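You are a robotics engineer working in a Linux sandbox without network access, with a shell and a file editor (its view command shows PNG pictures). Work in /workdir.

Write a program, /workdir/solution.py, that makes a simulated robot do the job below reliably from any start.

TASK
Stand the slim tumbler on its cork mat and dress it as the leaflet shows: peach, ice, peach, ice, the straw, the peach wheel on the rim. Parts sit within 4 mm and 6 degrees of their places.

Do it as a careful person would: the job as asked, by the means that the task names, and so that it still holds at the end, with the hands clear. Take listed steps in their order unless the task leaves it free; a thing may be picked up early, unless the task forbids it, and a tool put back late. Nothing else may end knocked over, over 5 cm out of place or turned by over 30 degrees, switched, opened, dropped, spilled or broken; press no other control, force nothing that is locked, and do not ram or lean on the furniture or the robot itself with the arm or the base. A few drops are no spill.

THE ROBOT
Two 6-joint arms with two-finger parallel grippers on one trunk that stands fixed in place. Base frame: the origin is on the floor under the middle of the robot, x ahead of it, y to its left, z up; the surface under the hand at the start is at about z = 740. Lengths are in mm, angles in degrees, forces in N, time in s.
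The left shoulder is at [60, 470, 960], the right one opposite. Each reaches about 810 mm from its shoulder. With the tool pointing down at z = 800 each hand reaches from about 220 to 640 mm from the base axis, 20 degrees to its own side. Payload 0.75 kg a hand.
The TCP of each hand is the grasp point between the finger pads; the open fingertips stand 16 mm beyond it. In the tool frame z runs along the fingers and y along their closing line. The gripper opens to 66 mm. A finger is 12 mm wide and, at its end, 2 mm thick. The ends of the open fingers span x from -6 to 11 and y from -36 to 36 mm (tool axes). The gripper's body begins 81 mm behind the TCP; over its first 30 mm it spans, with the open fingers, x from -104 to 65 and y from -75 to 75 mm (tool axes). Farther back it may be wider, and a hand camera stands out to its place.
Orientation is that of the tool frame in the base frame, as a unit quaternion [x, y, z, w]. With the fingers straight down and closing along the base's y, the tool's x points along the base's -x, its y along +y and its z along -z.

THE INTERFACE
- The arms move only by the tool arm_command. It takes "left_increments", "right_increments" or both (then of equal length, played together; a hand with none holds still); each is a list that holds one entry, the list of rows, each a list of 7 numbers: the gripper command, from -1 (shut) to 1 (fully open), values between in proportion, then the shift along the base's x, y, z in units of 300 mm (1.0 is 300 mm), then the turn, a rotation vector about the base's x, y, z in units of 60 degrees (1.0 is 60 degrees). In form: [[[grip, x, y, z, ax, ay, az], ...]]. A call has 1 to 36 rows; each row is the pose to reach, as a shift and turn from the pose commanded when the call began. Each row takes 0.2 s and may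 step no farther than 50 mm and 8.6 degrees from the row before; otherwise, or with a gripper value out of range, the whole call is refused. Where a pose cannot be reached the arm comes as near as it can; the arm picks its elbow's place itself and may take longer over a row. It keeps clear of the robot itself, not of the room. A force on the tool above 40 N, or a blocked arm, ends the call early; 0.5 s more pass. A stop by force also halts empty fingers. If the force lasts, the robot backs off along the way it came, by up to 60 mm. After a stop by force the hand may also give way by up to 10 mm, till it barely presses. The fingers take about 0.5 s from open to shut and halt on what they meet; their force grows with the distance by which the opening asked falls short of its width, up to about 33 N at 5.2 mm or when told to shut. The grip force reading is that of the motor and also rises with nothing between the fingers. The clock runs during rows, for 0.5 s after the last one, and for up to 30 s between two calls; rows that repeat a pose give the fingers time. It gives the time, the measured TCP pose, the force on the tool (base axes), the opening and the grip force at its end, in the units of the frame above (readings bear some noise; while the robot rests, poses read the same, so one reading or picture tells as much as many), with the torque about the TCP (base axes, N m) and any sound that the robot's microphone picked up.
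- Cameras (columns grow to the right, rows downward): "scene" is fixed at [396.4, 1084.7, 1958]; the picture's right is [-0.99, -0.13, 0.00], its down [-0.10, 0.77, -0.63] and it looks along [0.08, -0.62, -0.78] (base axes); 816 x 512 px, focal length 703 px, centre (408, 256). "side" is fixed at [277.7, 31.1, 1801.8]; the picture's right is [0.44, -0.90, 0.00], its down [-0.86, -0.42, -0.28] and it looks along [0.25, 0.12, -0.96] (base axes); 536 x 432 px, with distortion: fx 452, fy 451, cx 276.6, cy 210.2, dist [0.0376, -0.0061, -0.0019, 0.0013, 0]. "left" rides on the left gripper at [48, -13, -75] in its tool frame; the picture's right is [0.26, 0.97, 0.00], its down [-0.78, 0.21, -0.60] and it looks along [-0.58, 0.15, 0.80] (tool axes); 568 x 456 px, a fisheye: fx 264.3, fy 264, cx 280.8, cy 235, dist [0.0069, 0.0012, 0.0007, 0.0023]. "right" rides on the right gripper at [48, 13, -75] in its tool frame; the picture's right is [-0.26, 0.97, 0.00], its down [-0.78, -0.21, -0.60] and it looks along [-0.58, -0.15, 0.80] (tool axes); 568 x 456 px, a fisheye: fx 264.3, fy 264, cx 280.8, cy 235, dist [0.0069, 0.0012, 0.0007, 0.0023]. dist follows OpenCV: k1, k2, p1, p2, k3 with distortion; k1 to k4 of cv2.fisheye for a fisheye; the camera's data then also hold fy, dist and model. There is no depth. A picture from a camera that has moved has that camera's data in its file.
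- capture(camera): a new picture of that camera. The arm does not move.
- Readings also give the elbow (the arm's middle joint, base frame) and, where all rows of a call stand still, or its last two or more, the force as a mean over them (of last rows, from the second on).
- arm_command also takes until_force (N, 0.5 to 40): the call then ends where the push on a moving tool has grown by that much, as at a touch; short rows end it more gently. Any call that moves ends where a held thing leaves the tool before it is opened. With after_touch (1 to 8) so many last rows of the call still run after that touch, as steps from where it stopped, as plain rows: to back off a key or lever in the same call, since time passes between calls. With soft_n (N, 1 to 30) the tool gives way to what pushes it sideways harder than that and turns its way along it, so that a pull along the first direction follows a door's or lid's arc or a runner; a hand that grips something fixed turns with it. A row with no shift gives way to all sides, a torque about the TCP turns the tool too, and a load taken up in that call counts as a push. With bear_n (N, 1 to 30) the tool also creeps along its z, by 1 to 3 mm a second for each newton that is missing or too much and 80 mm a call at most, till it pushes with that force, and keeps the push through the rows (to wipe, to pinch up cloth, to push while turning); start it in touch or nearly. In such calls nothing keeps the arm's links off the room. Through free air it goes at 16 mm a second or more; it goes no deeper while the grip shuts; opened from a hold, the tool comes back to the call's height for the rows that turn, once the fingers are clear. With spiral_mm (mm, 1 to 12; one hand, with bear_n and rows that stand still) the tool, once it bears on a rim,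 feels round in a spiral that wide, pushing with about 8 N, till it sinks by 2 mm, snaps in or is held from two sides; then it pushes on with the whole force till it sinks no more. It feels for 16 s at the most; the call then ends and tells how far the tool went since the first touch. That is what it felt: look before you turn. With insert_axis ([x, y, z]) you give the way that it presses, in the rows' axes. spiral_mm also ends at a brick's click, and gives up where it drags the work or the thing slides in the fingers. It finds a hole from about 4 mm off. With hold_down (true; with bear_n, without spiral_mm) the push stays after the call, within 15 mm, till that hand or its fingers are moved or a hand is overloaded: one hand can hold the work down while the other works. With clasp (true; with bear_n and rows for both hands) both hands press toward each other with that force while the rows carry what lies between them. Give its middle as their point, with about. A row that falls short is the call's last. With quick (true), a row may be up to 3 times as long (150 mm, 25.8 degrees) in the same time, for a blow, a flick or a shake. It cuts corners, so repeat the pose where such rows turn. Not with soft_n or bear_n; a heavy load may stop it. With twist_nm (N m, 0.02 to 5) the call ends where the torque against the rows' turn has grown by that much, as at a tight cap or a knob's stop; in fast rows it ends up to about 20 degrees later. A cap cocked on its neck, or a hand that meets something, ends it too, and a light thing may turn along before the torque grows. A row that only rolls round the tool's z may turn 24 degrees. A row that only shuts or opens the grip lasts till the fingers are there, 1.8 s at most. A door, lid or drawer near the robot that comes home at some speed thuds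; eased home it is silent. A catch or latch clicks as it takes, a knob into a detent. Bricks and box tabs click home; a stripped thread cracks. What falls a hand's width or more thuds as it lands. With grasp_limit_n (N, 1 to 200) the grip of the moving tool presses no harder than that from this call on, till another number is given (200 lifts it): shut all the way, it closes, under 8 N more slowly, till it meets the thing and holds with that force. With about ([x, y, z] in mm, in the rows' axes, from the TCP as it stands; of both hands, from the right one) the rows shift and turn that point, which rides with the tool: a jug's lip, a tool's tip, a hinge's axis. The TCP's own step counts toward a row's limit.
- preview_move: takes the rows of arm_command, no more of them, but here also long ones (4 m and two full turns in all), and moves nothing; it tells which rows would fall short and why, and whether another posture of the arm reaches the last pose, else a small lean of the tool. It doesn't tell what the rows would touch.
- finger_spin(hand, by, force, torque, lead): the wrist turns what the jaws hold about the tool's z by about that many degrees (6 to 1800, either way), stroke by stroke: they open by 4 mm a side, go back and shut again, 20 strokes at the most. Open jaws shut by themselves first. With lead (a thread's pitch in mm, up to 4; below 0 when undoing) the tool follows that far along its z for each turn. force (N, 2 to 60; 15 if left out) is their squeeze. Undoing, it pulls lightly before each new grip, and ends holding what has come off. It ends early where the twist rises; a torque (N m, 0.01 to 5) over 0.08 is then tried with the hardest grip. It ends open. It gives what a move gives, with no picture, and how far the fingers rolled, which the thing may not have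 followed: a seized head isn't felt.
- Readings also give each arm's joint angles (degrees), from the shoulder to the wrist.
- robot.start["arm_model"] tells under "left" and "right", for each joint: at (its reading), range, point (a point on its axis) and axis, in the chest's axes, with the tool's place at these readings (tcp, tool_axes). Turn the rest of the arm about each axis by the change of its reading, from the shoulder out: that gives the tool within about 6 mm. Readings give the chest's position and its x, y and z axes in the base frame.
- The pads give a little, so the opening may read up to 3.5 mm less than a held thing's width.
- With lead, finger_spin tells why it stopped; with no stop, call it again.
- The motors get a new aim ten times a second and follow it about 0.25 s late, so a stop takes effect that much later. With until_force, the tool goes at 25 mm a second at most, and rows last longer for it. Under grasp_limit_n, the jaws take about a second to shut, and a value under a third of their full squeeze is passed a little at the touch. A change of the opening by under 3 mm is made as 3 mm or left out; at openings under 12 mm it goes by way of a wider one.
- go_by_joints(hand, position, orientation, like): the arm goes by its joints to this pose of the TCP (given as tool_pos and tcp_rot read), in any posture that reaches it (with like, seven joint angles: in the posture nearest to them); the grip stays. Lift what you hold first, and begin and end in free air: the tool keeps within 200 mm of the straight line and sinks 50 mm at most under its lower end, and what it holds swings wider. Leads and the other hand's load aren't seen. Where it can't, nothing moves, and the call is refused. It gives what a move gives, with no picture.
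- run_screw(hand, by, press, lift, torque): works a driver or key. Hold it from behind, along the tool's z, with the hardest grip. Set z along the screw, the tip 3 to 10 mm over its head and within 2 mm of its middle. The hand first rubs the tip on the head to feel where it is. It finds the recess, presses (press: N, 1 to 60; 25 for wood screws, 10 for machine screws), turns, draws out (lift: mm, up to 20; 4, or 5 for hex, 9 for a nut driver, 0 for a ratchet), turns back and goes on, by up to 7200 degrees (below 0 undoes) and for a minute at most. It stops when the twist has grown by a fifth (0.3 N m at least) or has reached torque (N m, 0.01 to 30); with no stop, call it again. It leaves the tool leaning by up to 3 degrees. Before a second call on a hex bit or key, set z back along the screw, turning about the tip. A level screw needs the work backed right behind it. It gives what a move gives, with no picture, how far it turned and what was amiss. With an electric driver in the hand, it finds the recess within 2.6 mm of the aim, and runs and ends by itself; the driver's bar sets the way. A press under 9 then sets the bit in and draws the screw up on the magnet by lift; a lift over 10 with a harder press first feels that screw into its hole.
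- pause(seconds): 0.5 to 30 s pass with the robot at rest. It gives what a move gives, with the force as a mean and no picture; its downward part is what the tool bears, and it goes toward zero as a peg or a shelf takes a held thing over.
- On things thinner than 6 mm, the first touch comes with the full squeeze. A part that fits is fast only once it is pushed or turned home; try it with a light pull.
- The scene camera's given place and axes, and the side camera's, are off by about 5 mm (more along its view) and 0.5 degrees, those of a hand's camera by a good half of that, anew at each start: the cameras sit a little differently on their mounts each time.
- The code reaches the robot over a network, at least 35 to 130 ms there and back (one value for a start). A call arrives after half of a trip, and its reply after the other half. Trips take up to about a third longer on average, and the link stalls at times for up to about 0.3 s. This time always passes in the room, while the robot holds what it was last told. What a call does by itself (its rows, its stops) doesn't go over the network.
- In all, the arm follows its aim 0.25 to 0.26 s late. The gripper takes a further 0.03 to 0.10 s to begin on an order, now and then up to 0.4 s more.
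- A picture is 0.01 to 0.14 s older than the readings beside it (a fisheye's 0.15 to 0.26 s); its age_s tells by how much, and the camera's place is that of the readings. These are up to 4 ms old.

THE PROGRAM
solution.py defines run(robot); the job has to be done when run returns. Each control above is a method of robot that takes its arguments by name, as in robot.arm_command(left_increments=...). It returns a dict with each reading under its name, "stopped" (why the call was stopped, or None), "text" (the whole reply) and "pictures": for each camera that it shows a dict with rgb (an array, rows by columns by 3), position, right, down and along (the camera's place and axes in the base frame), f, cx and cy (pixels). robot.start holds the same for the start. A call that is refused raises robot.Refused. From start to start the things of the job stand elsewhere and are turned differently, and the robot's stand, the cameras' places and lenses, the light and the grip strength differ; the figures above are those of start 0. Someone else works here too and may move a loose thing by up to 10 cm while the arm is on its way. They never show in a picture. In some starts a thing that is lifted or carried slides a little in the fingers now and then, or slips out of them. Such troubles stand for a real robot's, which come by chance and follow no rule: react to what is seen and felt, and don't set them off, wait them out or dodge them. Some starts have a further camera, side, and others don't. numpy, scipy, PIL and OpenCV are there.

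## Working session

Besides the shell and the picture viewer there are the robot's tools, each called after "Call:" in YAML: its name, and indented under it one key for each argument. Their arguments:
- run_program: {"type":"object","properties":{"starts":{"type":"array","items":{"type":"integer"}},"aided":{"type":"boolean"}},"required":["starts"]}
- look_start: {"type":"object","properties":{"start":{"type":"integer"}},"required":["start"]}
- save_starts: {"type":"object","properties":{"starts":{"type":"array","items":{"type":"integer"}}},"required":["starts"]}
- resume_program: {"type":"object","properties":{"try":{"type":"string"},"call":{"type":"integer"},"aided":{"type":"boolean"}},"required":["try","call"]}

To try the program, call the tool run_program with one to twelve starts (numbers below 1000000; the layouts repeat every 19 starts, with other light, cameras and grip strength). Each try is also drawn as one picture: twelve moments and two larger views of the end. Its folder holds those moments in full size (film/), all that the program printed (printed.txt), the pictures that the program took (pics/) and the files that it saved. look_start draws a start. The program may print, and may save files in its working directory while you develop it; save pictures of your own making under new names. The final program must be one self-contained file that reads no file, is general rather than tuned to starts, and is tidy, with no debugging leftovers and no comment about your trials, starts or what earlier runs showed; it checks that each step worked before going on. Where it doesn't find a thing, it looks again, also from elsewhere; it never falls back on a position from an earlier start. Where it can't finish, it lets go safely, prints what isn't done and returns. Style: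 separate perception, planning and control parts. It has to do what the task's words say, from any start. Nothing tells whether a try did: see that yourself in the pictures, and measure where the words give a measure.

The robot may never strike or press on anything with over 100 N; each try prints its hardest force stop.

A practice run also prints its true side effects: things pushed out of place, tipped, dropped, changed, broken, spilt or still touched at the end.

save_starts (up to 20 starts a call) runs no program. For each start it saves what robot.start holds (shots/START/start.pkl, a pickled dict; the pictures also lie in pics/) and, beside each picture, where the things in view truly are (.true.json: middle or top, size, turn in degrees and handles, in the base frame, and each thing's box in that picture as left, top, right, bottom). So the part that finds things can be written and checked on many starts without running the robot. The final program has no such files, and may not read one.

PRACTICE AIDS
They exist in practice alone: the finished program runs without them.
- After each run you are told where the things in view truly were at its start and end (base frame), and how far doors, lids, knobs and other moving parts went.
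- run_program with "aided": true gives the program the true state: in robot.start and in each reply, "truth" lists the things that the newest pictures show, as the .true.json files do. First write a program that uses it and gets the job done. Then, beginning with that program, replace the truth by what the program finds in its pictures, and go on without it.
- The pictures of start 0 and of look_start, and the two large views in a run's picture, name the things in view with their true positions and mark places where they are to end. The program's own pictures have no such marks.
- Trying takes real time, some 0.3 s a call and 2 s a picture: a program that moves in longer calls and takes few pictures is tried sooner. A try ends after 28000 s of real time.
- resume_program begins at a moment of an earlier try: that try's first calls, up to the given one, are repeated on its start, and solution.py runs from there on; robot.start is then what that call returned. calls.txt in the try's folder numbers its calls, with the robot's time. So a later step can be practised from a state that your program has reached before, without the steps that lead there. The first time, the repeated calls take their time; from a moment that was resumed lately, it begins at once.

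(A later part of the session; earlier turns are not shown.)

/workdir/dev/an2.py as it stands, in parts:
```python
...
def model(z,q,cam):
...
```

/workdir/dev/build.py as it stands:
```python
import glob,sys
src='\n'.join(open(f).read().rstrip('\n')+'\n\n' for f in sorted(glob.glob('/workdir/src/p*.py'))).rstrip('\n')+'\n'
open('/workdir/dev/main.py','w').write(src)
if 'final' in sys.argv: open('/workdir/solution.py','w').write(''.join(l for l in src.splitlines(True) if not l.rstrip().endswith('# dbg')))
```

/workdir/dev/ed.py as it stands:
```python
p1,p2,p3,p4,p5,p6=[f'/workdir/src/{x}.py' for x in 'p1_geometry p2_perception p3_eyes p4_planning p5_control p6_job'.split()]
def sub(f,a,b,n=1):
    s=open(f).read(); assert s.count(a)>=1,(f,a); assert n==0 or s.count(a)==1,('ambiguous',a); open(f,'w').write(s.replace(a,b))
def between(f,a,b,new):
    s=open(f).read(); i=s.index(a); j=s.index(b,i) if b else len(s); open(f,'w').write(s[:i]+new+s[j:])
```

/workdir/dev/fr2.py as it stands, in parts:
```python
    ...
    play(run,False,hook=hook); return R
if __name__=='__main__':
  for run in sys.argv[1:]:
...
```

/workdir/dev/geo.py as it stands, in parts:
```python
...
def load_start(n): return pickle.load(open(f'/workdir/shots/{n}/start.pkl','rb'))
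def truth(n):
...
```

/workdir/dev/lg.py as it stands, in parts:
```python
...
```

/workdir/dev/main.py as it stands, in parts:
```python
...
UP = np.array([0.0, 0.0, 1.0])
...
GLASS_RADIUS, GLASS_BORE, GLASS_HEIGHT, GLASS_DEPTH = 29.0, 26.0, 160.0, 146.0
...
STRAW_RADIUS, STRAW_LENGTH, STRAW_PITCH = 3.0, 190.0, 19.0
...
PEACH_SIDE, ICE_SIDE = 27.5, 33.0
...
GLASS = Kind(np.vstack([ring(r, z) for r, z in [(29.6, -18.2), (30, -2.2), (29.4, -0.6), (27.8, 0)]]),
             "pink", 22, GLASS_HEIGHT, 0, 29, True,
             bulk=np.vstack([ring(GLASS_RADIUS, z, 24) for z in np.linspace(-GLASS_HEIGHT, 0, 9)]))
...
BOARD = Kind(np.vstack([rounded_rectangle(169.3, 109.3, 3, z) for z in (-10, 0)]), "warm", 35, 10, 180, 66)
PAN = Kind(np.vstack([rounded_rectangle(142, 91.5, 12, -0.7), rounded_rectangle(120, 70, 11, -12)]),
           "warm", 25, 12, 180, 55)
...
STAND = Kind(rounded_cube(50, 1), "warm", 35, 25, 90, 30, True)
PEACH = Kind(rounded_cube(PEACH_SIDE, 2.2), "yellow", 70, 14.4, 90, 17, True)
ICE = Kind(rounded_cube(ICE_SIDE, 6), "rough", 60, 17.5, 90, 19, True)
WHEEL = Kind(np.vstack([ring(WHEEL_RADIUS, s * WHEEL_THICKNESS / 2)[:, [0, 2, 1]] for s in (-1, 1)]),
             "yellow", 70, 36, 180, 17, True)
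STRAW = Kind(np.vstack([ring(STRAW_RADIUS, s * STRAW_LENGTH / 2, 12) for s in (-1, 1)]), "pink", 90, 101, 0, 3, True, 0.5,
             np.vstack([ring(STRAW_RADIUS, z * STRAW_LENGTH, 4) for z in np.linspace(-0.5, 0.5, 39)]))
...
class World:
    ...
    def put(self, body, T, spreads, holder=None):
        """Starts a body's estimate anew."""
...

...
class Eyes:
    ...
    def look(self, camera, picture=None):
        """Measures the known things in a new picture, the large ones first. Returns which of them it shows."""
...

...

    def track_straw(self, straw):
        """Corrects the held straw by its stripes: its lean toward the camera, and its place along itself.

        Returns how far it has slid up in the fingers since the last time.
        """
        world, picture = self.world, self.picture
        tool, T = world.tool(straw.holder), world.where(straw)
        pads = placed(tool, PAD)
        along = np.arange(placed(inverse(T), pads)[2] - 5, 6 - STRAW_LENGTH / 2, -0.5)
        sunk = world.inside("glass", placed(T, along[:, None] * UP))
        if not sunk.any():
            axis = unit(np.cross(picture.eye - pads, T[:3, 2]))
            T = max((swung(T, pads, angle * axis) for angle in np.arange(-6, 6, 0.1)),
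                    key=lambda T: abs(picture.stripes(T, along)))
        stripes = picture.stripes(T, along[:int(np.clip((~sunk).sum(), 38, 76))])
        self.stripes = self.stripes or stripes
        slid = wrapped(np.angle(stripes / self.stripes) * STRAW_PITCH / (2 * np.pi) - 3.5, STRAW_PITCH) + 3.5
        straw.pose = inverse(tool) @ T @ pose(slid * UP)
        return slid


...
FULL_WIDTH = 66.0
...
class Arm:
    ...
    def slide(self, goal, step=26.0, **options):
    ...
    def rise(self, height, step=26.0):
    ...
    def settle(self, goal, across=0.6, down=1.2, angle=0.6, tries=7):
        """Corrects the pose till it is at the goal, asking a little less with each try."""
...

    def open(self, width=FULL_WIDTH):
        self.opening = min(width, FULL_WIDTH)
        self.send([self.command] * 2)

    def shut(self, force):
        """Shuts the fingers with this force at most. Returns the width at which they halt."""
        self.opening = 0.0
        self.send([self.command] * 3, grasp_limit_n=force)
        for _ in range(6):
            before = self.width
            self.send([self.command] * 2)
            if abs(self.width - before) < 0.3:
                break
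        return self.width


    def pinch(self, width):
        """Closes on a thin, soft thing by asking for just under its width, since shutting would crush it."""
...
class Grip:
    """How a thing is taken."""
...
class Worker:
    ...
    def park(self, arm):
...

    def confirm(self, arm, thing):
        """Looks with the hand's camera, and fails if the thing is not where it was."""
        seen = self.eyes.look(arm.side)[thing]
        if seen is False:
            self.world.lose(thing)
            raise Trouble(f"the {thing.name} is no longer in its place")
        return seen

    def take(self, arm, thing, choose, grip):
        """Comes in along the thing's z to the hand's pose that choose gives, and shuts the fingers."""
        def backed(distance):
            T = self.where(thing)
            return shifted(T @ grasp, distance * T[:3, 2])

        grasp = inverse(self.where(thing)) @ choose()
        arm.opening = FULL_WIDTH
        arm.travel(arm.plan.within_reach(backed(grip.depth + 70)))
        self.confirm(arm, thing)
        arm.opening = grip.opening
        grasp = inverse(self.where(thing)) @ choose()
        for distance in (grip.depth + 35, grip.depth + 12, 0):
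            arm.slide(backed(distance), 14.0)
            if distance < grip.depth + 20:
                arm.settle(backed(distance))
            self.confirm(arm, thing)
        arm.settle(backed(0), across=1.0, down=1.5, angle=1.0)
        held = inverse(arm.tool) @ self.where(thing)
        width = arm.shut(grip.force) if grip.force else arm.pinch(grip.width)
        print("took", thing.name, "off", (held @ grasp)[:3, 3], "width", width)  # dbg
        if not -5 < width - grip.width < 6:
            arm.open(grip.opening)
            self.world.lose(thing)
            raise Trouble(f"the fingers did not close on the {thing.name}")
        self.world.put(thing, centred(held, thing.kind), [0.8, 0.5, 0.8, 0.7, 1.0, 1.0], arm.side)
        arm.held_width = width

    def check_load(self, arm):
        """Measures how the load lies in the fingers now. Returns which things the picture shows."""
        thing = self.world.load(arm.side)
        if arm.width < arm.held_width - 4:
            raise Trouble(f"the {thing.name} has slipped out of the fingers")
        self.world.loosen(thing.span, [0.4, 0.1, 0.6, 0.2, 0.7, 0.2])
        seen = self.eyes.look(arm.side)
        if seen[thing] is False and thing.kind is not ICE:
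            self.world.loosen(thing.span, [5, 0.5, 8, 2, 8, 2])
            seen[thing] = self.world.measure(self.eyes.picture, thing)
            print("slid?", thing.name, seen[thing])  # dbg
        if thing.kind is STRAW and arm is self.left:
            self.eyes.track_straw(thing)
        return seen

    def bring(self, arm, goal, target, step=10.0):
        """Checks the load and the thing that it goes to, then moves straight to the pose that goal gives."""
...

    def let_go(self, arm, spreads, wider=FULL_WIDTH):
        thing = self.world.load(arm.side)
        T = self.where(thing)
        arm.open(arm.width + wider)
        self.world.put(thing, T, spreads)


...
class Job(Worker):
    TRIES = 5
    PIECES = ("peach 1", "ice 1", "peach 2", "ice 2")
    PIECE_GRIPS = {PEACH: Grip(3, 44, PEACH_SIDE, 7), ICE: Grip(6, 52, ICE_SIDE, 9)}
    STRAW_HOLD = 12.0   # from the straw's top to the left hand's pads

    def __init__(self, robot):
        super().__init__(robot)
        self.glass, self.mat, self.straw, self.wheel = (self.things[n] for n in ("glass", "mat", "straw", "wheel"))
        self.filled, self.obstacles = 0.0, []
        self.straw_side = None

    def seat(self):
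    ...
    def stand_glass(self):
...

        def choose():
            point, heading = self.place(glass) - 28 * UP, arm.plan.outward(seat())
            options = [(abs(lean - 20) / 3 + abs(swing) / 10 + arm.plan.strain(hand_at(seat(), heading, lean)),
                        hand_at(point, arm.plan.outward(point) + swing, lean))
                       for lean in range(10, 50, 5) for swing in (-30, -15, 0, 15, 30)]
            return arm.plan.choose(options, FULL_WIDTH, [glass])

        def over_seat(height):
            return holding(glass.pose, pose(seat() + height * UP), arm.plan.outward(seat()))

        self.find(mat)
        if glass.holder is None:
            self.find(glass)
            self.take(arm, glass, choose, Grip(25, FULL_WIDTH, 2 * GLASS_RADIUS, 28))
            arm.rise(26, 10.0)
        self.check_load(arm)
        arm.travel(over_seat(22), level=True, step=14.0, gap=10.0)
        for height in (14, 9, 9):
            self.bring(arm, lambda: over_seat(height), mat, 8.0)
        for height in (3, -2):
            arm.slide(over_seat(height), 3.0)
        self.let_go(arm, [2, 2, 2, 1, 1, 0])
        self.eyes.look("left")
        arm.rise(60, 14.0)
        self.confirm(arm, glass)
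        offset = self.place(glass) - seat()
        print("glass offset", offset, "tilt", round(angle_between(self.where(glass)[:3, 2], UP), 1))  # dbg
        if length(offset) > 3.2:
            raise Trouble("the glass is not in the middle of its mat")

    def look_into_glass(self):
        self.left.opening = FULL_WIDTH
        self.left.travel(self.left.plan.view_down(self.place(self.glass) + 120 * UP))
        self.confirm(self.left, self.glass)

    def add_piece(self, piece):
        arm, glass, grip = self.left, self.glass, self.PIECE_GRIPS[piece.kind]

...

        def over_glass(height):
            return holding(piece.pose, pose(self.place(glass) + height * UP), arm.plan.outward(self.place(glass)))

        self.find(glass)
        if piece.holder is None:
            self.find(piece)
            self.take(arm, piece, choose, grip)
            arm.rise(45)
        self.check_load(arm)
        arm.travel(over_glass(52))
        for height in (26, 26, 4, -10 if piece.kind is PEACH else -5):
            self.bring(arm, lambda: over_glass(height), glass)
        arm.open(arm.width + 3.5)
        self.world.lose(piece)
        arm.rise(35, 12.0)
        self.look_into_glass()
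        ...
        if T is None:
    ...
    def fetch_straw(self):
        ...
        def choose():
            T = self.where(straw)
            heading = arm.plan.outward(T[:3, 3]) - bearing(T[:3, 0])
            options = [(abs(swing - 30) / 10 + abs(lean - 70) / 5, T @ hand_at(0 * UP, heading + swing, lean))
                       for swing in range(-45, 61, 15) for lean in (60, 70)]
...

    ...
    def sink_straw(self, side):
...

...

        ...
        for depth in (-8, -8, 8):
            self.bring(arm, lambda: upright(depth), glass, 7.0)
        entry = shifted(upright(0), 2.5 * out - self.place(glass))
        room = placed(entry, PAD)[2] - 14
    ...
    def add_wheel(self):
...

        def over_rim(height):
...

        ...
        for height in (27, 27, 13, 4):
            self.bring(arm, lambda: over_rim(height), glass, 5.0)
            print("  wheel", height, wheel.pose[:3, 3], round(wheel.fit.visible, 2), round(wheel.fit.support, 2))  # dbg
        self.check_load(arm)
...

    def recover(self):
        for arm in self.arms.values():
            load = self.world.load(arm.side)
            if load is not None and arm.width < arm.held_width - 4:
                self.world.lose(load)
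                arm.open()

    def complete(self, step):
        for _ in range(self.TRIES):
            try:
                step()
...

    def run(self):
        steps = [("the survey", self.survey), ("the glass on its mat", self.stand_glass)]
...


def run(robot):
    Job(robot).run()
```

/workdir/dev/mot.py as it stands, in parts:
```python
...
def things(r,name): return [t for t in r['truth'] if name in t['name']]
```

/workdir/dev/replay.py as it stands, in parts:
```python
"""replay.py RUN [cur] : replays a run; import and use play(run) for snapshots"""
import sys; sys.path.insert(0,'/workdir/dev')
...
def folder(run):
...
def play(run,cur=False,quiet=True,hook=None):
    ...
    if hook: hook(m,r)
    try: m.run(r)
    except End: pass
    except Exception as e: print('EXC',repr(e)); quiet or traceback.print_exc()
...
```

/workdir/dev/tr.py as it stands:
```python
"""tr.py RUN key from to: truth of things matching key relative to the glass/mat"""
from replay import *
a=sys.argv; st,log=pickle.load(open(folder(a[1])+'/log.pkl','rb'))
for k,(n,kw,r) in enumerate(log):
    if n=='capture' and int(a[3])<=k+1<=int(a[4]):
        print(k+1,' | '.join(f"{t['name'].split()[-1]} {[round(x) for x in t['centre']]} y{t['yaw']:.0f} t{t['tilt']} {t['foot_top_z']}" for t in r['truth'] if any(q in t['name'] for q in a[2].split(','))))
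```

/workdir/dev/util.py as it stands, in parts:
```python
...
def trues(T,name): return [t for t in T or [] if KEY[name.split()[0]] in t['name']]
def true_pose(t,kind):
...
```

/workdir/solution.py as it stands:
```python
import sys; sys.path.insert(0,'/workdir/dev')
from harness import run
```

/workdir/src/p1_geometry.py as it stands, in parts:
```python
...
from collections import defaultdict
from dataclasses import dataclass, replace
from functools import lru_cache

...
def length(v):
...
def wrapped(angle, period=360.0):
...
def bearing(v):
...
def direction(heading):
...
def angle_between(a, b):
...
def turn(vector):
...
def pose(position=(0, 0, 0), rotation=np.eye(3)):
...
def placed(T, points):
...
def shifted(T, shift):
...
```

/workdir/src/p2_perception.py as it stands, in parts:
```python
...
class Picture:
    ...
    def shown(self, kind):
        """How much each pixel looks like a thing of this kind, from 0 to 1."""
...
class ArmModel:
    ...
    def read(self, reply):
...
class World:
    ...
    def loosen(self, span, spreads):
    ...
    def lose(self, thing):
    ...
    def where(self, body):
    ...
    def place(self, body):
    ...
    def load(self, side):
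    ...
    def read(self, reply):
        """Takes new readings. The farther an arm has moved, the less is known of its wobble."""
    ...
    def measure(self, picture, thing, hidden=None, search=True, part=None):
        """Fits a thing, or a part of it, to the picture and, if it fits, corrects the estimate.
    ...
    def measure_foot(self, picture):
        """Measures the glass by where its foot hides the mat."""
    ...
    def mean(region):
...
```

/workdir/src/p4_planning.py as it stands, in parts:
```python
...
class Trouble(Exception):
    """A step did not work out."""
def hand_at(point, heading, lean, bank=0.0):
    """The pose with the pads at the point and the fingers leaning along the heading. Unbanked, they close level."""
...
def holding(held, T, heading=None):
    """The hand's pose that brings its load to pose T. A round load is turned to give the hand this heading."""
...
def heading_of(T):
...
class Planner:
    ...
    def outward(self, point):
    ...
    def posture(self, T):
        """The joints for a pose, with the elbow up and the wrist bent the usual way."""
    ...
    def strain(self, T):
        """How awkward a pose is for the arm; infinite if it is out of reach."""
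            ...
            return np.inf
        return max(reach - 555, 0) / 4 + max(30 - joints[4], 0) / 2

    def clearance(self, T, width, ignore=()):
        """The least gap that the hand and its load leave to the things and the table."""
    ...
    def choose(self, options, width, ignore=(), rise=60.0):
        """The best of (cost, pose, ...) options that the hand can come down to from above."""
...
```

```bash
cd /workdir/dev && cat > e2.py <<'E'
from ed import *
sub(p5,'''    def open(self, width=FULL_WIDTH):''','''    def reach(self, goal, step=10.0):
        self.slide(goal, step)
        self.settle(goal)

    def open(self, width=FULL_WIDTH):''')
sub(p5,'''        return self.width


    def pinch''','''        return self.width

    def pinch''')
sub(p3,'''    def track_straw(self, straw):''','''    def shows_colour_of(self, thing):
        """Whether the last picture has the thing's colour where the thing should be."""
        picture = self.picture
        region = picture.region(placed(self.world.where(thing), thing.kind.shape), 0) > picture.blind
        return region.any() and picture.shown(thing.kind)[region].mean() > 0.25

    def track_straw(self, straw):''')
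between(p6,'    def confirm(self, arm, thing):','    def take(','''    def miss(self, thing):
        if thing.holder is None:
            self.world.lose(thing)
        raise Trouble(f"the {thing.name} is not where it was")

    def confirm(self, arm, thing):
        """Looks with the hand's camera, and fails if the thing is not where it was."""
        if self.eyes.look(arm.side)[thing] is False:
            self.miss(thing)

''')
sub(p6,'''            arm.open(grip.opening)
            self.world.lose(thing)
            raise Trouble(f"the fingers did not close on the {thing.name}")
''','''            arm.open(grip.opening)
            self.miss(thing)
''')
between(p6,'    def check_load(self, arm):','    def let_go(','''    def check_load(self, arm, target=None):
        """Measures how the load lies in the fingers now, and where the thing is that it goes to."""
        thing = self.world.load(arm.side)
        self.world.loosen(thing.span, [0.4, 0.1, 0.6, 0.2, 0.7, 0.2])
        seen = self.eyes.look(arm.side)
        if arm.width < 0.6 * arm.held_width or thing.kind is WHEEL and not self.eyes.shows_colour_of(thing):
            self.world.lose(thing)
            raise Trouble(f"the {thing.name} has slipped out of the fingers")
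        if seen[thing] is False and thing.kind is not ICE:
            self.world.loosen(thing.span, [5, 0.5, 8, 2, 8, 2])
            seen[thing] = self.world.measure(self.eyes.picture, thing)
            print("slid?", thing.name, seen[thing])  # dbg
        if thing.kind is STRAW and arm is self.left:
            self.eyes.track_straw(thing)
        if seen[target] is False:
            self.miss(target)

''')
between(p6,'''        for height in (14, 9, 9):
            self.bring''','    def look_into_glass','''        for height in (14, 9, 9):
            self.check_load(arm, mat)
            self.world.measure_foot(self.eyes.picture)
            arm.reach(over_seat(height), 8.0)
        for height in (3, -2):
            arm.slide(over_seat(height), 3.0)
        foot = placed(self.where(glass), -GLASS_HEIGHT * UP)
        arm.open()
        self.world.put(glass, pose([*foot[:2], seat()[2]]), [2, 2, 1, 0.15, 0.15, 0])
        self.world.loosen(mat.span, [1.5, 1.5, 0, 0, 0, 0])
        for height in (0, 60):
            arm.rise(height, 14.0)
            self.confirm(arm, glass)
            self.world.measure_foot(self.eyes.picture)
        offset = self.place(glass) - seat()
        print("glass offset", offset, "tilt", round(angle_between(self.where(glass)[:3, 2], UP), 1))  # dbg
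        if length(offset) > 3.2:
            raise Trouble("the glass is not in the middle of its mat")

''')
between(p6,'''        def choose():
            T, over = self.where(piece)''','        def over_glass','''        def choose():
            T, over = self.where(piece), self.place(glass) + 50 * UP
            costs = {lean: abs(lean - 18) / 3 + min(arm.plan.strain(hand_at(over, arm.plan.outward(over), lean)), 30)
                     for lean in range(0, 55, 6)}
            options = [(cost + abs(askew) / 2 + abs(bank),
                        hand_at(T[:3, 3] + 7 * UP, bearing(T[:3, 0]) + quarter + askew, lean, bank))
                       for (lean, cost), quarter, askew, bank
                       in itertools.product(costs.items(), (0, 90, 180, 270), (0, -12, 12), (0, -9, 9))]
            return arm.plan.choose(options, grip.opening, [piece])

''')
sub(p6,'''            self.bring(arm, lambda: over_glass(height), glass)
''','''            self.check_load(arm, glass)
            arm.reach(over_glass(height))
''')
sub(p6,'''            self.bring(arm, lambda: upright(depth), glass, 7.0)
''','''            self.check_load(arm, glass)
            arm.reach(upright(depth), 7.0)
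''')
sub(p6,'''            self.bring(arm, lambda: over_rim(height), glass, 5.0)
''','''            self.check_load(arm, glass)
            arm.reach(over_rim(height), 5.0)
''')
sub(p6,'Grip(3, 44, PEACH_SIDE, 7), ICE: Grip(6, 52, ICE_SIDE, 9)','Grip(3, 40, PEACH_SIDE, 7), ICE: Grip(6, 48, ICE_SIDE, 9)')
sub(p6,'''        T = self.where(straw)
        upright = holding(straw.pose, pose(self.place(glass) + 22 * direction(side) + (STRAW_LENGTH / 2 - depth) * UP), heading_of(arm.tool))
''','')
between(p6,'    def recover(self):','    def complete(','''    def recover(self):
        """Finds out what the hands still hold."""
        for arm in self.arms.values():
            with suppress(Trouble):
                if self.world.load(arm.side) is not None:
                    self.check_load(arm)
            if self.world.load(arm.side) is None and arm.opening < 15:
                arm.open(arm.width + 10)

''')
sub(p1,'from dataclasses import','from contextlib import suppress\nfrom dataclasses import')
between(p6,'    def run(self):','def run(robot)','''    def steps(self):
        pieces = [(name, partial(self.add_piece, self.things[name])) for name in self.PIECES]
        return [("the survey", self.survey), ("the glass on its mat", self.stand_glass), *pieces,
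                ("the straw", self.add_straw), ("the wheel", self.add_wheel)]

    def run(self):
        steps = self.steps()
        for index, (title, step) in enumerate(steps):
            if not self.complete(step):
                print("Not done:", ", ".join(title for title, _ in steps[index:]))
                return
        self.park(self.left)
        self.eyes.look("scene")


''')
sub(p1,'from functools import lru_cache','from functools import lru_cache, partial')
E
python e2.py && python build.py && cat > feas.py <<'E'
from util import *
import types,io
class R:
    class Refused(Exception): pass
class Got(BaseException): pass
def job(n,moves={}):
    r=R(); r.start=load_start(n); J=Job(r); T=truth(n); W=J.world
    for name,t in W.things.items():
        c=trues(T,name); 
        if not c:
            s=trues(T,'straw')[0]; P=pose([*s['centre'][:2],765],turn(s['yaw']*UP))
        else: P=true_pose(c[int(name[-1])-1 if name[-1].isdigit() else 0],t.kind)
        home=J.HOMES.get(t.kind,name)
        W.put(t,shifted(P,moves.get(home,np.zeros(3))),np.ones(6))
    for a in J.arms.values():
        p=np.array([*J.PARKING[a.side],1010.]); G=hand_at(p,a.plan.outward(p),15); a.model.joints=a.plan.posture(G); a.model.reading=G
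    J.park=lambda a:None
    def take(arm,thing,choose,grip):
        G=choose(); raise Got(arm,thing,G,grip)
    J.take=take; J.straw_side=0.
    return J
def desc(J,f):
    try: f()
    except Got as g:
        arm,thing,G,grip=g.args; z=G[:3,2]
        return f"l{angle_between(z,-UP):.0f} s{wrapped(heading_of(G)-arm.plan.outward(G[:3,3])):.0f} b{np.degrees(np.arcsin(G[2,1])):.0f} st{arm.plan.strain(G):.0f} g{arm.plan.clearance(G,grip.opening,[thing]):.0f}"
    except Trouble as e: return 'FAIL'
if __name__=='__main__':
  rng=np.random.default_rng(0); D=float(sys.argv[1])
  for n in range(19):
    mv={k:D*direction(rng.uniform(0,360)) for k in ('board','pan','stand')}
    J=job(n,mv); o=[desc(J,J.stand_glass)]; J.glass.pose=pose(J.seat())
    for p in J.PIECES: o.append(desc(J,lambda:J.add_piece(J.things[p]))); J.world.lose(J.things[p])
    o.append(desc(J,J.fetch_straw)); J.world.lose(J.straw); o.append(desc(J,J.add_wheel))
    print(n,' | '.join(o))
E
time python feas.py 0
```

```text
0 l20 s0 b0 st0 g126 | l18 s-47 b-0 st0 g25 | l18 s-13 b0 st1 g11 | l18 s-66 b0 st0 g25 | l18 s-34 b0 st0 g21 | l70 s30 b0 st0 g44 | l20 s-51 b0 st0 g52
1 l20 s0 b-0 st0 g126 | l18 s-74 b0 st0 g25 | l18 s89 b0 st2 g21 | l18 s-89 b0 st0 g25 | l18 s-9 b0 st0 g21 | l70 s30 b0 st0 g45 | l20 s-75 b0 st0 g52
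2 l20 s0 b0 st0 g118 | l18 s7 b0 st0 g24 | l18 s-115 b0 st0 g21 | l15 s82 b-9 st3 g15 | l18 s-123 b0 st0 g21 | l70 s30 b-0 st0 g46 | l20 s-84 b0 st6 g52
3 l20 s0 b0 st0 g126 | l18 s-81 b0 st0 g25 | l18 s-70 b0 st0 g21 | l18 s-96 b-0 st0 g25 | l18 s-78 b0 st0 g21 | l70 s31 b0 st0 g44 | l20 s-82 b0 st0 g52
4 l30 s0 b0 st0 g125 | l18 s30 b0 st0 g24 | l18 s78 b0 st0 g21 | l18 s-77 b0 st3 g25 | l18 s-110 b0 st0 g21 | l70 s31 b0 st0 g45 | l20 s-63 b0 st0 g52
5 l20 s0 b0 st0 g126 | l18 s-68 b-0 st0 g25 | l18 s40 b0 st0 g21 | l18 s-84 b0 st0 g25 | l18 s-150 b0 st0 g21 | l70 s31 b0 st0 g45 | l20 s-69 b0 st0 g52
6 l20 s0 b-0 st0 g126 | l18 s4 b0 st0 g24 | l18 s-78 b0 st0 g21 | l18 s79 b0 st0 g11 | l18 s-86 b0 st0 g21 | l70 s31 b-0 st0 g45 | l20 s-86 b0 st0 g52
7 l20 s0 b0 st0 g126 | l18 s-66 b0 st0 g25 | l18 s-100 b-0 st0 g21 | l18 s-82 b0 st0 g25 | l18 s-107 b-0 st0 g21 | l70 s31 b0 st0 g46 | l20 s-67 b0 st0 g52
8 l20 s0 b-0 st0 g126 | l18 s9 b0 st0 g24 | l36 s43 b-0 st0 g16 | l20 s71 b-9 st3 g14 | l18 s44 b0 st0 g21 | l70 s31 b0 st0 g46 | l20 s-83 b0 st8 g43
9 l20 s0 b0 st0 g126 | l18 s-45 b-0 st0 g25 | l30 s38 b0 st0 g18 | l18 s-64 b0 st0 g25 | l18 s27 b0 st0 g21 | l70 s30 b0 st0 g45 | l20 s-49 b0 st0 g52
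10 l20 s0 b0 st0 g126 | l18 s-68 b-0 st0 g25 | l18 s-83 b0 st0 g21 | l18 s-84 b0 st0 g25 | l18 s-91 b0 st0 g21 | l70 s30 b0 st0 g45 | l20 s-69 b0 st0 g52
11 l25 s0 b0 st0 g115 | l18 s-87 b0 st0 g25 | l18 s83 b0 st0 g21 | l18 s78 b-0 st6 g12 | l18 s-15 b-0 st0 g21 | l70 s30 b0 st0 g47 | l20 s-88 b0 st3 g52
12 l30 s0 b0 st0 g121 | l18 s-51 b-0 st0 g25 | l42 s39 b0 st3 g12 | l18 s-70 b0 st0 g25 | l30 s40 b0 st0 g20 | l70 s30 b-0 st0 g45 | l20 s-55 b0 st0 g52
13 l20 s0 b-0 st0 g126 | l18 s-67 b0 st0 g25 | l18 s10 b-0 st2 g11 | l18 s-83 b0 st1 g25 | l18 s-11 b0 st0 g21 | l70 s31 b0 st0 g46 | l20 s-68 b0 st0 g52
14 l20 s0 b0 st0 g125 | l18 s-82 b0 st0 g25 | l18 s50 b0 st0 g21 | l18 s83 b0 st2 g12 | l18 s-50 b0 st0 g21 | l70 s31 b0 st0 g44 | l20 s-83 b0 st0 g52
15 l20 s0 b0 st0 g126 | l18 s-46 b0 st0 g25 | l18 s41 b0 st0 g21 | l18 s-65 b0 st0 g25 | l18 s-60 b0 st0 g21 | l70 s31 b0 st0 g44 | l20 s-51 b0 st0 g52
16 l20 s0 b0 st0 g126 | l18 s85 b0 st0 g24 | l12 s13 b0 st0 g12 | l18 s-29 b0 st0 g25 | l18 s-8 b0 st0 g21 | l70 s31 b0 st0 g44 | l20 s-16 b0 st0 g52
17 l20 s0 b0 st0 g126 | l18 s-0 b0 st0 g24 | l18 s-100 b0 st0 g21 | l18 s63 b0 st6 g14 | l18 s-107 b0 st0 g21 | l70 s31 b0 st0 g46 | l20 s89 b-0 st6 g52
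18 l35 s0 b-0 st0 g125 | l18 s-32 b0 st0 g25 | l18 s69 b0 st0 g21 | l18 s-52 b0 st0 g25 | l18 s-120 b0 st0 g21 | l70 s31 b0 st0 g45 | l20 s-38 b0 st0 g52
real	0m12.962s
user	0m12.879s
sys	0m0.145s
```

```bash
cd /workdir/dev && cat > e3.py <<'E'
from ed import *
sub(p4,'''        return max(reach - 555, 0) / 4 + max(30 - joints[4], 0) / 2
''','''        return max(reach - 555, 0) / 4 + max(30 - joints[4], 0) / 2 + max(abs(joints[5]) - 60, 0) / 30
''')
E
python e3.py; python build.py; python feas.py 100 | cut -c1-200; cat > jumps.py <<'E'
"""jumps.py RUN... : moves of the things between pictures"""
from replay import *
for run in sys.argv[1:]:
    st,log=pickle.load(open(folder(run)+'/log.pkl','rb')); last={}
    for k,(n,kw,r) in enumerate([('capture',{},st)]+log):
        if n!='capture' or not r.get('truth'): continue
        for t in r['truth']:
            if any(q in t['name'] for q in ('cork','pan','board','stand','tumbler')):
                c=np.array(t['centre']); p=last.get(t['name'])
                if p is not None and np.linalg.norm(c-p[1])>15 and not('tumbler' in t['name'] and k<45): print(run,t['name'],p[0],p[1],'->',k,c,'yaw',p[2],t['yaw'])
                last[t['name']]=(k,c,t['yaw'])
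E
python jumps.py 7/0 7/1 7/3 7/4 7/5 7/6 8 9 10 11 12 13 20 21/2 21/4 2>&1 | tail -20
```

```text
0 l20 s0 b0 st0 g126 | l18 s-36 b-0 st0 g25 | l30 s56 b0 st4 g18 | l18 s-56 b0 st0 g25 | l18 s-44 b0 st0 g21 | FAIL | l25 s-42 b0 st0 g52
1 l20 s0 b-0 st0 g126 | l18 s9 b0 st0 g20 | l18 s-81 b0 st7 g21 | l15 s83 b-9 st7 g14 | l18 s1 b0 st0 g21 | l70 s30 b0 st2 g45 | FAIL
2 l20 s0 b0 st0 g104 | l18 s18 b0 st0 g24 | l18 s77 b0 st1 g21 | l20 s-89 b9 st8 g21 | l18 s-21 b0 st0 g21 | l70 s31 b-0 st3 g46 | l25 s-75 b0 st8 g52
3 l20 s0 b0 st0 g126 | l18 s5 b0 st0 g24 | l18 s-61 b0 st1 g21 | l20 s68 b-9 st7 g14 | l18 s21 b0 st0 g21 | l70 s30 b0 st2 g46 | FAIL
4 l30 s0 b0 st0 g110 | l24 s32 b0 st0 g24 | l18 s-1 b0 st5 g10 | l37 s2 b-9 st1 g9 | l24 s-22 b0 st0 g21 | l70 s31 b0 st3 g45 | FAIL
5 l20 s0 b0 st0 g124 | l18 s11 b0 st2 g24 | l18 s49 b0 st0 g21 | l18 s-94 b0 st2 g25 | l18 s39 b0 st0 g21 | l70 s31 b-0 st3 g45 | l20 s-79 b0 st1 g52
6 l20 s0 b-0 st0 g126 | l18 s86 b0 st2 g19 | l18 s-87 b0 st2 g21 | l18 s-107 b0 st2 g13 | l18 s87 b0 st2 g21 | l70 s31 b-0 st3 g46 | l20 s89 b-0 st2 g52
7 l20 s0 b0 st0 g126 | l18 s90 b0 st2 g12 | l18 s-89 b-0 st2 g21 | l24 s87 b0 st2 g6 | l18 s85 b-0 st2 g21 | l70 s31 b0 st3 g46 | l20 s-78 b0 st1 g31
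8 l20 s0 b-0 st0 g126 | l18 s19 b0 st0 g13 | l18 s47 b-0 st0 g21 | l20 s-76 b9 st5 g21 | l18 s37 b0 st0 g21 | l70 s30 b0 st2 g47 | l25 s-74 b0 st9 g35
9 l20 s0 b0 st0 g101 | l18 s39 b0 st0 g22 | l18 s47 b-0 st0 g21 | l18 s-58 b-0 st6 g14 | l18 s36 b0 st0 g21 | l70 s31 b0 st3 g45 | l35 s-56 b0 st2 g44
10 l20 s0 b0 st0 g126 | l18 s32 b0 st0 g24 | l18 s88 b0 st2 g21 | l18 s-76 b0 st7 g25 | l18 s81 b0 st1 g21 | l70 s30 b0 st2 g45 | l25 s-62 b0 st2 g52
11 l25 s0 b0 st0 g126 | l30 s11 b-0 st2 g14 | l18 s84 b0 st2 g21 | l43 s-5 b-9 st6 g3 | l18 s77 b-0 st1 g21 | l70 s30 b0 st2 g38 | FAIL
12 l30 s0 b0 st0 g110 | l18 s-42 b-0 st0 g25 | FAIL | l18 s-61 b0 st1 g25 | l49 s-32 b9 st3 g16 | l70 s15 b-0 st6 g45 | l20 s-46 b0 st0 g52
13 l20 s0 b-0 st0 g125 | l18 s-68 b0 st1 g25 | l18 s-89 b0 st1 g21 | l18 s-84 b0 st2 g25 | l18 s-7 b0 st0 g21 | l70 s31 b-0 st3 g44 | l20 s-68 b0 st1 g52
14 l20 s0 b0 st0 g126 | l18 s19 b0 st0 g24 | l18 s39 b0 st0 g21 | l18 s-87 b-0 st4 g25 | l18 s29 b0 st0 g21 | l70 s31 b0 st3 g45 | l20 s-73 b0 st1 g52
15 l20 s0 b0 st0 g126 | l24 s-47 b0 st0 g24 | l30 s32 b0 st0 g18 | l31 s12 b-9 st2 g9 | l18 s20 b0 st0 g21 | l70 s31 b0 st4 g46 | FAIL
16 l20 s0 b0 st0 g126 | l18 s-17 b-0 st0 g25 | l18 s22 b-0 st1 g10 | l6 s-39 b0 st0 g22 | l18 s1 b0 st1 g21 | l70 s31 b-0 st3 g45 | l20 s-26 b0 st0 g52
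17 l20 s0 b0 st0 g119 | l18 s3 b0 st0 g16 | l18 s90 b0 st2 g21 | l18 s67 b0 st1 g11 | l18 s-8 b0 st0 g21 | l70 s30 b0 st2 g46 | l20 s81 b-0 st1 g52
18 l35 s0 b-0 st0 g125 | l18 s55 b0 st1 g24 | l18 s-15 b0 st2 g11 | l18 s-56 b0 st1 g25 | l18 s-36 b-0 st0 g21 | l70 s31 b0 st3 g46 | l20 s-40 b0 st0 g52
9 steel ice pan 624 [586. 507. 746.] -> 629 [563. 421. 746.] yaw -107.0 -98.0
21/4 slim sugared tumbler 48 [570. 241. 825.] -> 53 [566. 242. 842.] yaw -139.0 -139.0
21/4 slim sugared tumbler 90 [567. 242. 825.] -> 96 [563. 243. 842.] yaw -139.0 -139.0
21/4 slim sugared tumbler 133 [566. 241. 825.] -> 137 [562. 243. 841.] yaw -139.0 -140.0
21/4 slim sugared tumbler 174 [565. 242. 825.] -> 178 [562. 244. 843.] yaw -140.0 -140.0
```

```bash
cd /workdir/dev && cat >> harness.py <<'E'

KINDS='MAT GLASS BOARD PAN STAND PEACH ICE WHEEL STRAW'.split()
def save_state(m,job,path):
    class P(pickle.Pickler):
        def persistent_id(s,o):
            if o is job.robot: return 'robot'
            if isinstance(o,m.Kind):
                for k in KINDS:
                    if o is getattr(m,k): return k
    pic=job.eyes.picture; job.eyes.picture=None
    P(open(path,'wb')).dump(job); job.eyes.picture=pic
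def load_state(m,robot,path):
    class U(pickle.Unpickler):
        def persistent_load(s,k): return robot if k=='robot' else getattr(m,k)
    return U(open(path,'rb')).load()
def with_states(r):
    import main as m
    orig=m.Job.complete
    def complete(job,step):
        ok=orig(job,step); save_state(m,job,f'state_{len(r.log)}.pkl'); return ok
    m.Job.complete=complete
    try: m.run(r)
    finally: m.Job.complete=orig
def resumer(path,first,last=99,prep=None):
    def entry(r):
        import main as m
        job=load_state(m,r,path); open('resume.txt','w').write(repr((path,first,last)))
        steps=job.steps; job.steps=lambda:steps()[first:last]
        if prep: prep(m,job)
        orig=m.Job.complete
        def complete(j,step):
            ok=orig(j,step); s=j.__dict__.pop('steps'); save_state(m,j,f'state_{len(r.log)}.pkl'); j.steps=s; return ok
        m.Job.complete=complete
        try: job.run()
        finally: m.Job.complete=orig
    return entry
E
cat > stub.py <<'E'
import sys; sys.path.insert(0,'/workdir/dev')
import harness
def run(robot): harness.run(robot,harness.with_states)
E
python - <<'E'
from ed import *
sub('replay.py','''    try: m.run(r)
''','''    try:
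        import os,harness
        if os.path.exists(folder(run)+'/resume.txt'):
            path,first,last=eval(open(folder(run)+'/resume.txt').read()); job=harness.load_state(m,r,path); r.world=job.world; r.last=st
            steps=job.steps; job.steps=lambda:steps()[first:last]; job.run()
        else: m.run(r)
''')
E
python build.py; cp stub.py ../solution.py
```

```text
(no output)
```

Call:
run_program:
  starts: [2,4]
  aided: true

```text
start 2: the program ran to its end; ended at 338 s after 265 calls; force stops 0; side effects: none; picture: runs/022_start2/film.png
truly, at the start (base frame, mm): rimmed cork mat middle [547.0, 239.0, 745.0], turned -102.0 degrees; slim sugared tumbler middle [469.0, 361.0, 820.0], turned -86.0 degrees; peach piece middle [451.0, 75.0, 764.0], turned -128.0 degrees; ice block middle [571.0, 510.0, 760.0], turned -110.0 degrees; peach piece middle [449.0, 8.0, 764.0], turned -148.0 degrees; ice block middle [543.0, 458.0, 760.0], turned -124.0 degrees; peach wheel middle [387.0, -12.0, 786.0], turned -140.0 degrees; striped straw middle [626.0, -135.0, 841.0], turned -140.0 degrees; steel ice pan middle [559.0, 484.0, 746.0], turned -118.0 degrees; garnish board middle [425.0, 20.0, 761.0], turned -140.0 degrees
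truly, at the end (base frame, mm): rimmed cork mat middle [547.0, 239.0, 745.0], turned -102.0 degrees; slim sugared tumbler middle [549.0, 238.0, 825.0], turned -96.0 degrees; peach piece middle [555.0, 235.0, 831.0], turned -119.0 degrees; ice block middle [577.0, 511.0, 760.0], turned -93.0 degrees; peach piece middle [550.0, 237.0, 773.0], turned 127.0 degrees; ice block middle [544.0, 242.0, 804.0], turned -49.0 degrees; peach wheel middle [387.0, -12.0, 786.0], turned -140.0 degrees; striped straw middle [626.0, -135.0, 841.0], turned -140.0 degrees; steel ice pan middle [559.0, 484.0, 746.0], turned -118.0 degrees; peach cube middle [349.0, -549.0, 753.0], turned -105.0 degrees; cocktail cherry middle [396.0, -561.0, 753.0], turned -78.0 degrees; square fruit dish middle [366.0, -579.0, 746.0], turned -105.0 degrees; peach cube middle [383.0, -609.0, 753.0], turned -87.0 degrees; wooden straw stand middle [626.0, -132.0, 765.0], turned -140.0 degrees; leaflet middle [854.0, 183.0, 873.0], turned -118.0 degrees
  STOP stopped in row 3 (left hand): the held thing left the tool; the commanded pose is now the measured one
[183] Trying again, as the left arm was stopped: stopped in row 3 (left hand): the held thing left the tool; the commanded pose is now the measured one.
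  STOP stopped in row 4 (left hand): the held thing left the tool; the commanded pose is now the measured one
[204] Trying again, as the left arm was stopped: stopped in row 4 (left hand): the held thing left the tool; the commanded pose is now the measured one.
  STOP stopped in row 4 (left hand): the held thing left the tool; the commanded pose is now the measured one
[223] Trying again, as the left arm was stopped: stopped in row 4 (left hand): the held thing left the tool; the commanded pose is now the measured one.
  STOP stopped in row 3 (left hand): the held thing left the tool; the commanded pose is now the measured one
[241] Trying again, as the left arm was stopped: stopped in row 3 (left hand): the held thing left the tool; the commanded pose is now the measured one.
  STOP stopped in row 3 (left hand): the held thing left the tool; the commanded pose is now the measured one
[263] Trying again, as the left arm was stopped: stopped in row 3 (left hand): the held thing left the tool; the commanded pose is now the measured one.
[265] Not done: ice 2, the straw, the wheel
calls 265 pics 72 cpu 23

start 4: the program ran to its end; ended at 344 s after 290 calls; force stops 0; side effects: none; picture: runs/022_start4/film.png
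truly, at the start (base frame, mm): rimmed cork mat middle [574.0, 240.0, 745.0], turned -114.0 degrees; slim sugared tumbler middle [684.0, 384.0, 820.0], turned -123.0 degrees; peach piece middle [458.0, 144.0, 764.0], turned -99.0 degrees; ice block middle [592.0, 536.0, 760.0], turned -95.0 degrees; peach piece middle [489.0, 84.0, 764.0], turned -119.0 degrees; ice block middle [578.0, 479.0, 760.0], turned -109.0 degrees; peach wheel middle [444.0, 37.0, 786.0], turned -111.0 degrees; striped straw middle [574.0, -179.0, 841.0], turned -74.0 degrees; garnish board middle [462.0, 84.0, 761.0], turned -111.0 degrees; wooden straw stand middle [571.0, -178.0, 765.0], turned -74.0 degrees; steel ice pan middle [587.0, 508.0, 746.0], turned -103.0 degrees
truly, at the end (base frame, mm): rimmed cork mat middle [574.0, 240.0, 745.0], turned -114.0 degrees; slim sugared tumbler middle [573.0, 239.0, 825.0], turned -140.0 degrees; peach piece middle [566.0, 242.0, 833.0], turned -116.0 degrees; ice block middle [612.0, 538.0, 760.0], turned -71.0 degrees; peach piece middle [569.0, 244.0, 773.0], turned 16.0 degrees; ice block middle [572.0, 234.0, 803.0], turned 149.0 degrees; peach wheel middle [444.0, 37.0, 786.0], turned -111.0 degrees; striped straw middle [574.0, -179.0, 841.0], turned -74.0 degrees; steel ice pan middle [587.0, 508.0, 746.0], turned -103.0 degrees; peach cube middle [349.0, -548.0, 753.0], turned -105.0 degrees; cocktail cherry middle [396.0, -561.0, 753.0], turned -78.0 degrees; wooden straw stand middle [571.0, -178.0, 765.0], turned -74.0 degrees; square fruit dish middle [366.0, -579.0, 746.0], turned -105.0 degrees; peach cube middle [384.0, -609.0, 753.0], turned -87.0 degrees; leaflet middle [872.0, 167.0, 873.0], turned -107.0 degrees
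[19] slid? glass True
[21] slid? glass True
  STOP stopped in row 4 (left hand): the held thing left the tool; the commanded pose is now the measured one
[200] Trying again, as the left arm was stopped: stopped in row 4 (left hand): the held thing left the tool; the commanded pose is now the measured one.
  STOP stopped in row 4 (left hand): the held thing left the tool; the commanded pose is now the measured one
[219] Trying again, as the left arm was stopped: stopped in row 4 (left hand): the held thing left the tool; the commanded pose is now the measured one.
  STOP stopped in row 4 (left hand): the held thing left the tool; the commanded pose is now the measured one
[246] Trying again, as the left arm was stopped: stopped in row 4 (left hand): the held thing left the tool; the commanded pose is now the measured one.
  STOP stopped in row 3 (left hand): the held thing left the tool; the commanded pose is now the measured one
[264] Trying again, as the left arm was stopped: stopped in row 3 (left hand): the held thing left the tool; the commanded pose is now the measured one.
  STOP stopped in row 3 (left hand): the held thing left the tool; the commanded pose is now the measured one
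[288] Trying again, as the left arm was stopped: stopped in row 3 (left hand): the held thing left the tool; the commanded pose is now the measured one.
[290] Not done: ice 2, the straw, the wheel
calls 290 pics 74 cpu 22
```

```bash
cd /workdir/dev && cat ../runs/022_start2/dbg.txt | cut -c1-110 | head -14; python lg.py 22/2 98 110; python lg.py 22/2 176 186;  python tr.py 22/2 ice 176 190; python tr.py 22/2 ice 98 110
```

```text
[13] took glass off [ 0.1 -0.3  0.6] width 57.8
[34] glass offset [-0.1 -0.7  0.2] tilt 0.2
[54] took peach 1 off [-0.1 -0.1  0.1] width 25.8
[83] in glass peach 1 0.69 (array([   2.1,   -0.7, -131.4]), 36)
[98] took ice 1 off [ 0.5 -0.1 -1. ] width 31.3
[121] in glass ice 1 0.59 (array([  -3.1,   -3.2, -100.8]), -40)
[141] took peach 2 off [ 0.7  0.6 -0.2] width 25.6
[169] in glass peach 2 0.73 (array([  5.5,  -2.6, -70.9]), -30)
[182] took ice 2 off [-0.4 -0.4 -0.2] width 30.0
[183] Trying again, as the left arm was stopped: stopped in row 3 (left hand): the held thing left the tool; t
[203] took ice 2 off [-0.3 -0.2 -0.3] width 29.8
[204] Trying again, as the left arm was stopped: stopped in row 4 (left hand): the held thing left the tool; t
[222] took ice 2 off [-0.1 -0.6 -0.6] width 30.2
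[223] Trying again, as the left arm was stopped: stopped in row 4 (left hand): the held thing left the tool; t
98 t132.7 rows 2 open 0.0 lim None [544.2, 461.0, 777.1] F [-1.4, 0.7, 0.9] w 31.3 ff 3.9 
99 t134.2 rows 4 open 0.0 lim None [541.5, 459.4, 818.9] F [-1.0, 0.1, -7.2] w 31.3 ff 3.6 
100 capture left
101 t140.2 rows 25 open 0.0 lim None [549.5, 241.1, 976.2] F [-12.6, 6.1, -3.0] w 31.3 ff 4.1 
102 capture left
103 t142.2 rows 5 open 0.0 lim None [550.2, 242.1, 954.6] F [3.6, -0.8, 4.1] w 31.3 ff 4.2 
104 t143.2 rows 2 open 0.0 lim None [547.4, 241.6, 949.2] F [16.2, -7.2, 1.9] w 31.3 ff 3.4 
105 t144.2 rows 2 open 0.0 lim None [546.6, 242.2, 949.1] F [7.8, -3.4, -4.6] w 31.3 ff 3.4 
106 capture left
107 t145.8 rows 3 open 0.0 lim None [546.0, 242.9, 949.5] F [-9.4, 4.3, -1.9] w 31.3 ff 3.9 
108 t146.9 rows 2 open 0.0 lim None [547.5, 242.1, 951.0] F [-10.8, 4.4, -1.4] w 31.3 ff 4.1 
109 capture left
110 t148.8 rows 5 open 0.0 lim None [550.2, 239.9, 932.7] F [2.4, -0.7, 4.3] w 31.3 ff 3.8 
176 t234.3 rows 4 open 48.0 lim None [573.1, 509.4, 778.4] F [2.2, 0.9, 4.3] w 46.6 ff 0.1 
177 t235.4 rows 2 open 48.0 lim None [570.9, 509.0, 776.9] F [2.7, 0.5, 2.7] w 46.6 ff 0.0 
178 t236.4 rows 2 open 48.0 lim None [569.5, 507.8, 776.1] F [-8.3, -1.2, 3.4] w 46.6 ff 0.0 
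179 t237.5 rows 2 open 48.0 lim None [572.0, 509.9, 777.1] F [1.7, -0.9, -4.4] w 46.6 ff 0.0 
180 capture left
181 t240.0 rows 3 open 0.0 lim 6 [574.6, 510.0, 779.5] F [2.9, 0.3, 0.0] w 30.0 ff 4.3 
182 t241.1 rows 2 open 0.0 lim None [574.8, 510.1, 779.8] F [4.4, 0.2, 0.0] w 30.0 ff 3.3 
183 t242.7 rows 4 open 0.0 lim None [573.3, 510.3, 820.2] F [3.2, 0.2, 0.9] w 14.1 ff 0.3 stopped in row 3 (left hand): the held thing left the tool; the commanded pose is now the measured one
184 capture left
185 t244.2 rows 2 open 24.1 lim None [573.0, 510.2, 820.1] F [-1.0, -1.0, -0.6] w 24.1 ff 0.1 
186 t246.9 rows 10 open 24.1 lim None [485.4, 478.2, 891.8] F [10.5, 0.3, -1.5] w 24.1 ff 0.1 
180 block [571, 510, 760] y-110 t7 [740.0, 780.0] | block [544, 242, 804] y-49 t98 [784.0, 823.0] | pan [559, 484, 746] y-118 t0 [740.0, 752.0]
184 block [572, 513, 760] y-104 t7 [740.0, 780.0] | block [544, 242, 804] y-49 t98 [784.0, 823.0] | pan [559, 484, 746] y-118 t0 [740.0, 752.0]
187 block [572, 513, 760] y-104 t7 [740.0, 780.0] | block [544, 242, 804] y-49 t98 [784.0, 823.0] | pan [559, 484, 746] y-118 t0 [740.0, 752.0]
189 block [572, 513, 760] y-104 t7 [740.0, 780.0] | block [544, 242, 804] y-49 t98 [784.0, 823.0] | pan [559, 484, 746] y-118 t0 [740.0, 752.0]
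100 block [571, 510, 760] y-110 t7 [740.0, 780.0] | block [543, 458, 801] y-127 t22 [778.0, 823.0] | pan [559, 484, 746] y-118 t0 [740.0, 752.0]
102 block [571, 510, 760] y-110 t7 [740.0, 780.0] | block [550, 238, 959] y148 t20 [937.0, 981.0] | pan [559, 484, 746] y-118 t0 [740.0, 752.0]
106 block [571, 510, 760] y-110 t7 [740.0, 780.0] | block [547, 239, 932] y148 t19 [910.0, 954.0] | pan [559, 484, 746] y-118 t0 [740.0, 752.0]
109 block [571, 510, 760] y-110 t7 [740.0, 780.0] | block [548, 239, 933] y148 t19 [911.0, 955.0] | pan [559, 484, 746] y-118 t0 [740.0, 752.0]
```

```bash
cd /workdir/dev && cat > ices.py <<'E'
from replay import *
from scipy.spatial.transform import Rotation as Rot
for run in sys.argv[1:]:
    st,log=pickle.load(open(folder(run)+'/log.pkl','rb')); tr=None
    for k,(n,kw,r) in enumerate(log):
        if n=='capture': tr=r.get('truth')
        elif kw.get('grasp_limit_n') and 'left_increments' in kw and tr and not isinstance(r,tuple):
            p=np.array(r['left_tool_pos']); ic=[t for t in tr if 'ice block' in t['name'] and np.linalg.norm(p-t['centre'])<45]
            if not ic: continue
            R=Rot.from_quat(r['left_tcp_rot']).as_matrix(); h=np.degrees(np.arctan2(R[1,1],R[0,1]))-90
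            nxt=[x[2] for x in log[k+1:k+5] if x[0]!='capture']; stop=any(x['stopped'] for x in nxt)
            after=[x[2]['truth'] for x in log[k+1:k+6] if x[0]=='capture'][0]; a=min([t for t in after if 'ice block' in t['name']],key=lambda t:np.linalg.norm((p-t['centre'])[:2]))
            print(run,k+1,ic[0]['centre'],ic[0]['size'],'t',ic[0]['tilt'],'rel heading',round((h-ic[0]['yaw']+180)%360-180),'lean',round(np.degrees(np.arccos(-R[2,2]))),'lim',kw['grasp_limit_n'],'w',nxt[0]['left_grip_width'],'ff',nxt[0]['left_finger_force'],'SLIP' if stop else f"ok t{a['tilt']}")
E
python ices.py 9 10 11 12 13 21/4 22/2 22/4 2>&1 | cut -c1-150
```

```text
12 108 [647.0, 450.0, 760.0] [34.0, 33.0, 34.0] t 7 rel heading -178 lean 26 lim 10 w 30.9 ff 8.0 ok t3
12 192 [678.0, 501.0, 760.0] [34.0, 33.0, 34.0] t 7 rel heading 87 lean 23 lim 10 w 31.5 ff 9.5 ok t7
21/4 265 [578.0, 479.0, 760.0] [34.0, 33.0, 34.0] t 7 rel heading -175 lean 19 lim 6 w 31.0 ff 6.8 ok t6
21/4 339 [592.0, 536.0, 760.0] [34.0, 33.0, 34.0] t 7 rel heading 92 lean 18 lim 6 w 31.0 ff 6.8 SLIP
21/4 364 [593.0, 534.0, 760.0] [34.0, 33.0, 34.0] t 7 rel heading -175 lean 17 lim 6 w 31.0 ff 8.3 ok t2
22/2 97 [543.0, 458.0, 760.0] [34.0, 33.0, 34.0] t 7 rel heading -171 lean 19 lim 6 w 31.3 ff 3.9 ok t22
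22/2 181 [571.0, 510.0, 760.0] [34.0, 33.0, 34.0] t 7 rel heading 95 lean 17 lim 6 w 30.0 ff 3.3 SLIP
22/2 202 [572.0, 513.0, 760.0] [34.0, 33.0, 34.0] t 7 rel heading 92 lean 20 lim 6 w 29.8 ff 6.4 SLIP
22/2 221 [573.0, 512.0, 760.0] [34.0, 33.0, 34.0] t 7 rel heading 93 lean 19 lim 6 w 30.2 ff 6.8 SLIP
22/2 238 [575.0, 512.0, 760.0] [34.0, 33.0, 34.0] t 7 rel heading 92 lean 18 lim 6 w 30.4 ff 4.3 SLIP
22/2 261 [576.0, 512.0, 760.0] [34.0, 33.0, 34.0] t 7 rel heading 94 lean 17 lim 6 w 30.7 ff 4.2 SLIP
22/4 117 [578.0, 479.0, 760.0] [34.0, 33.0, 34.0] t 7 rel heading -175 lean 19 lim 6 w 30.7 ff 8.1 ok t5
22/4 198 [592.0, 536.0, 760.0] [34.0, 33.0, 34.0] t 7 rel heading 94 lean 19 lim 6 w 30.7 ff 6.9 SLIP
22/4 217 [596.0, 536.0, 760.0] [34.0, 33.0, 34.0] t 7 rel heading 92 lean 20 lim 6 w 31.0 ff 7.6 SLIP
22/4 244 [601.0, 536.0, 760.0] [34.0, 33.0, 34.0] t 7 rel heading 94 lean 19 lim 6 w 30.5 ff 5.1 SLIP
22/4 262 [603.0, 536.0, 760.0] [34.0, 33.0, 34.0] t 7 rel heading 93 lean 20 lim 6 w 30.7 ff 5.9 SLIP
22/4 286 [608.0, 537.0, 760.0] [34.0, 33.0, 34.0] t 7 rel heading 96 lean 20 lim 6 w 30.7 ff 4.0 SLIP
```

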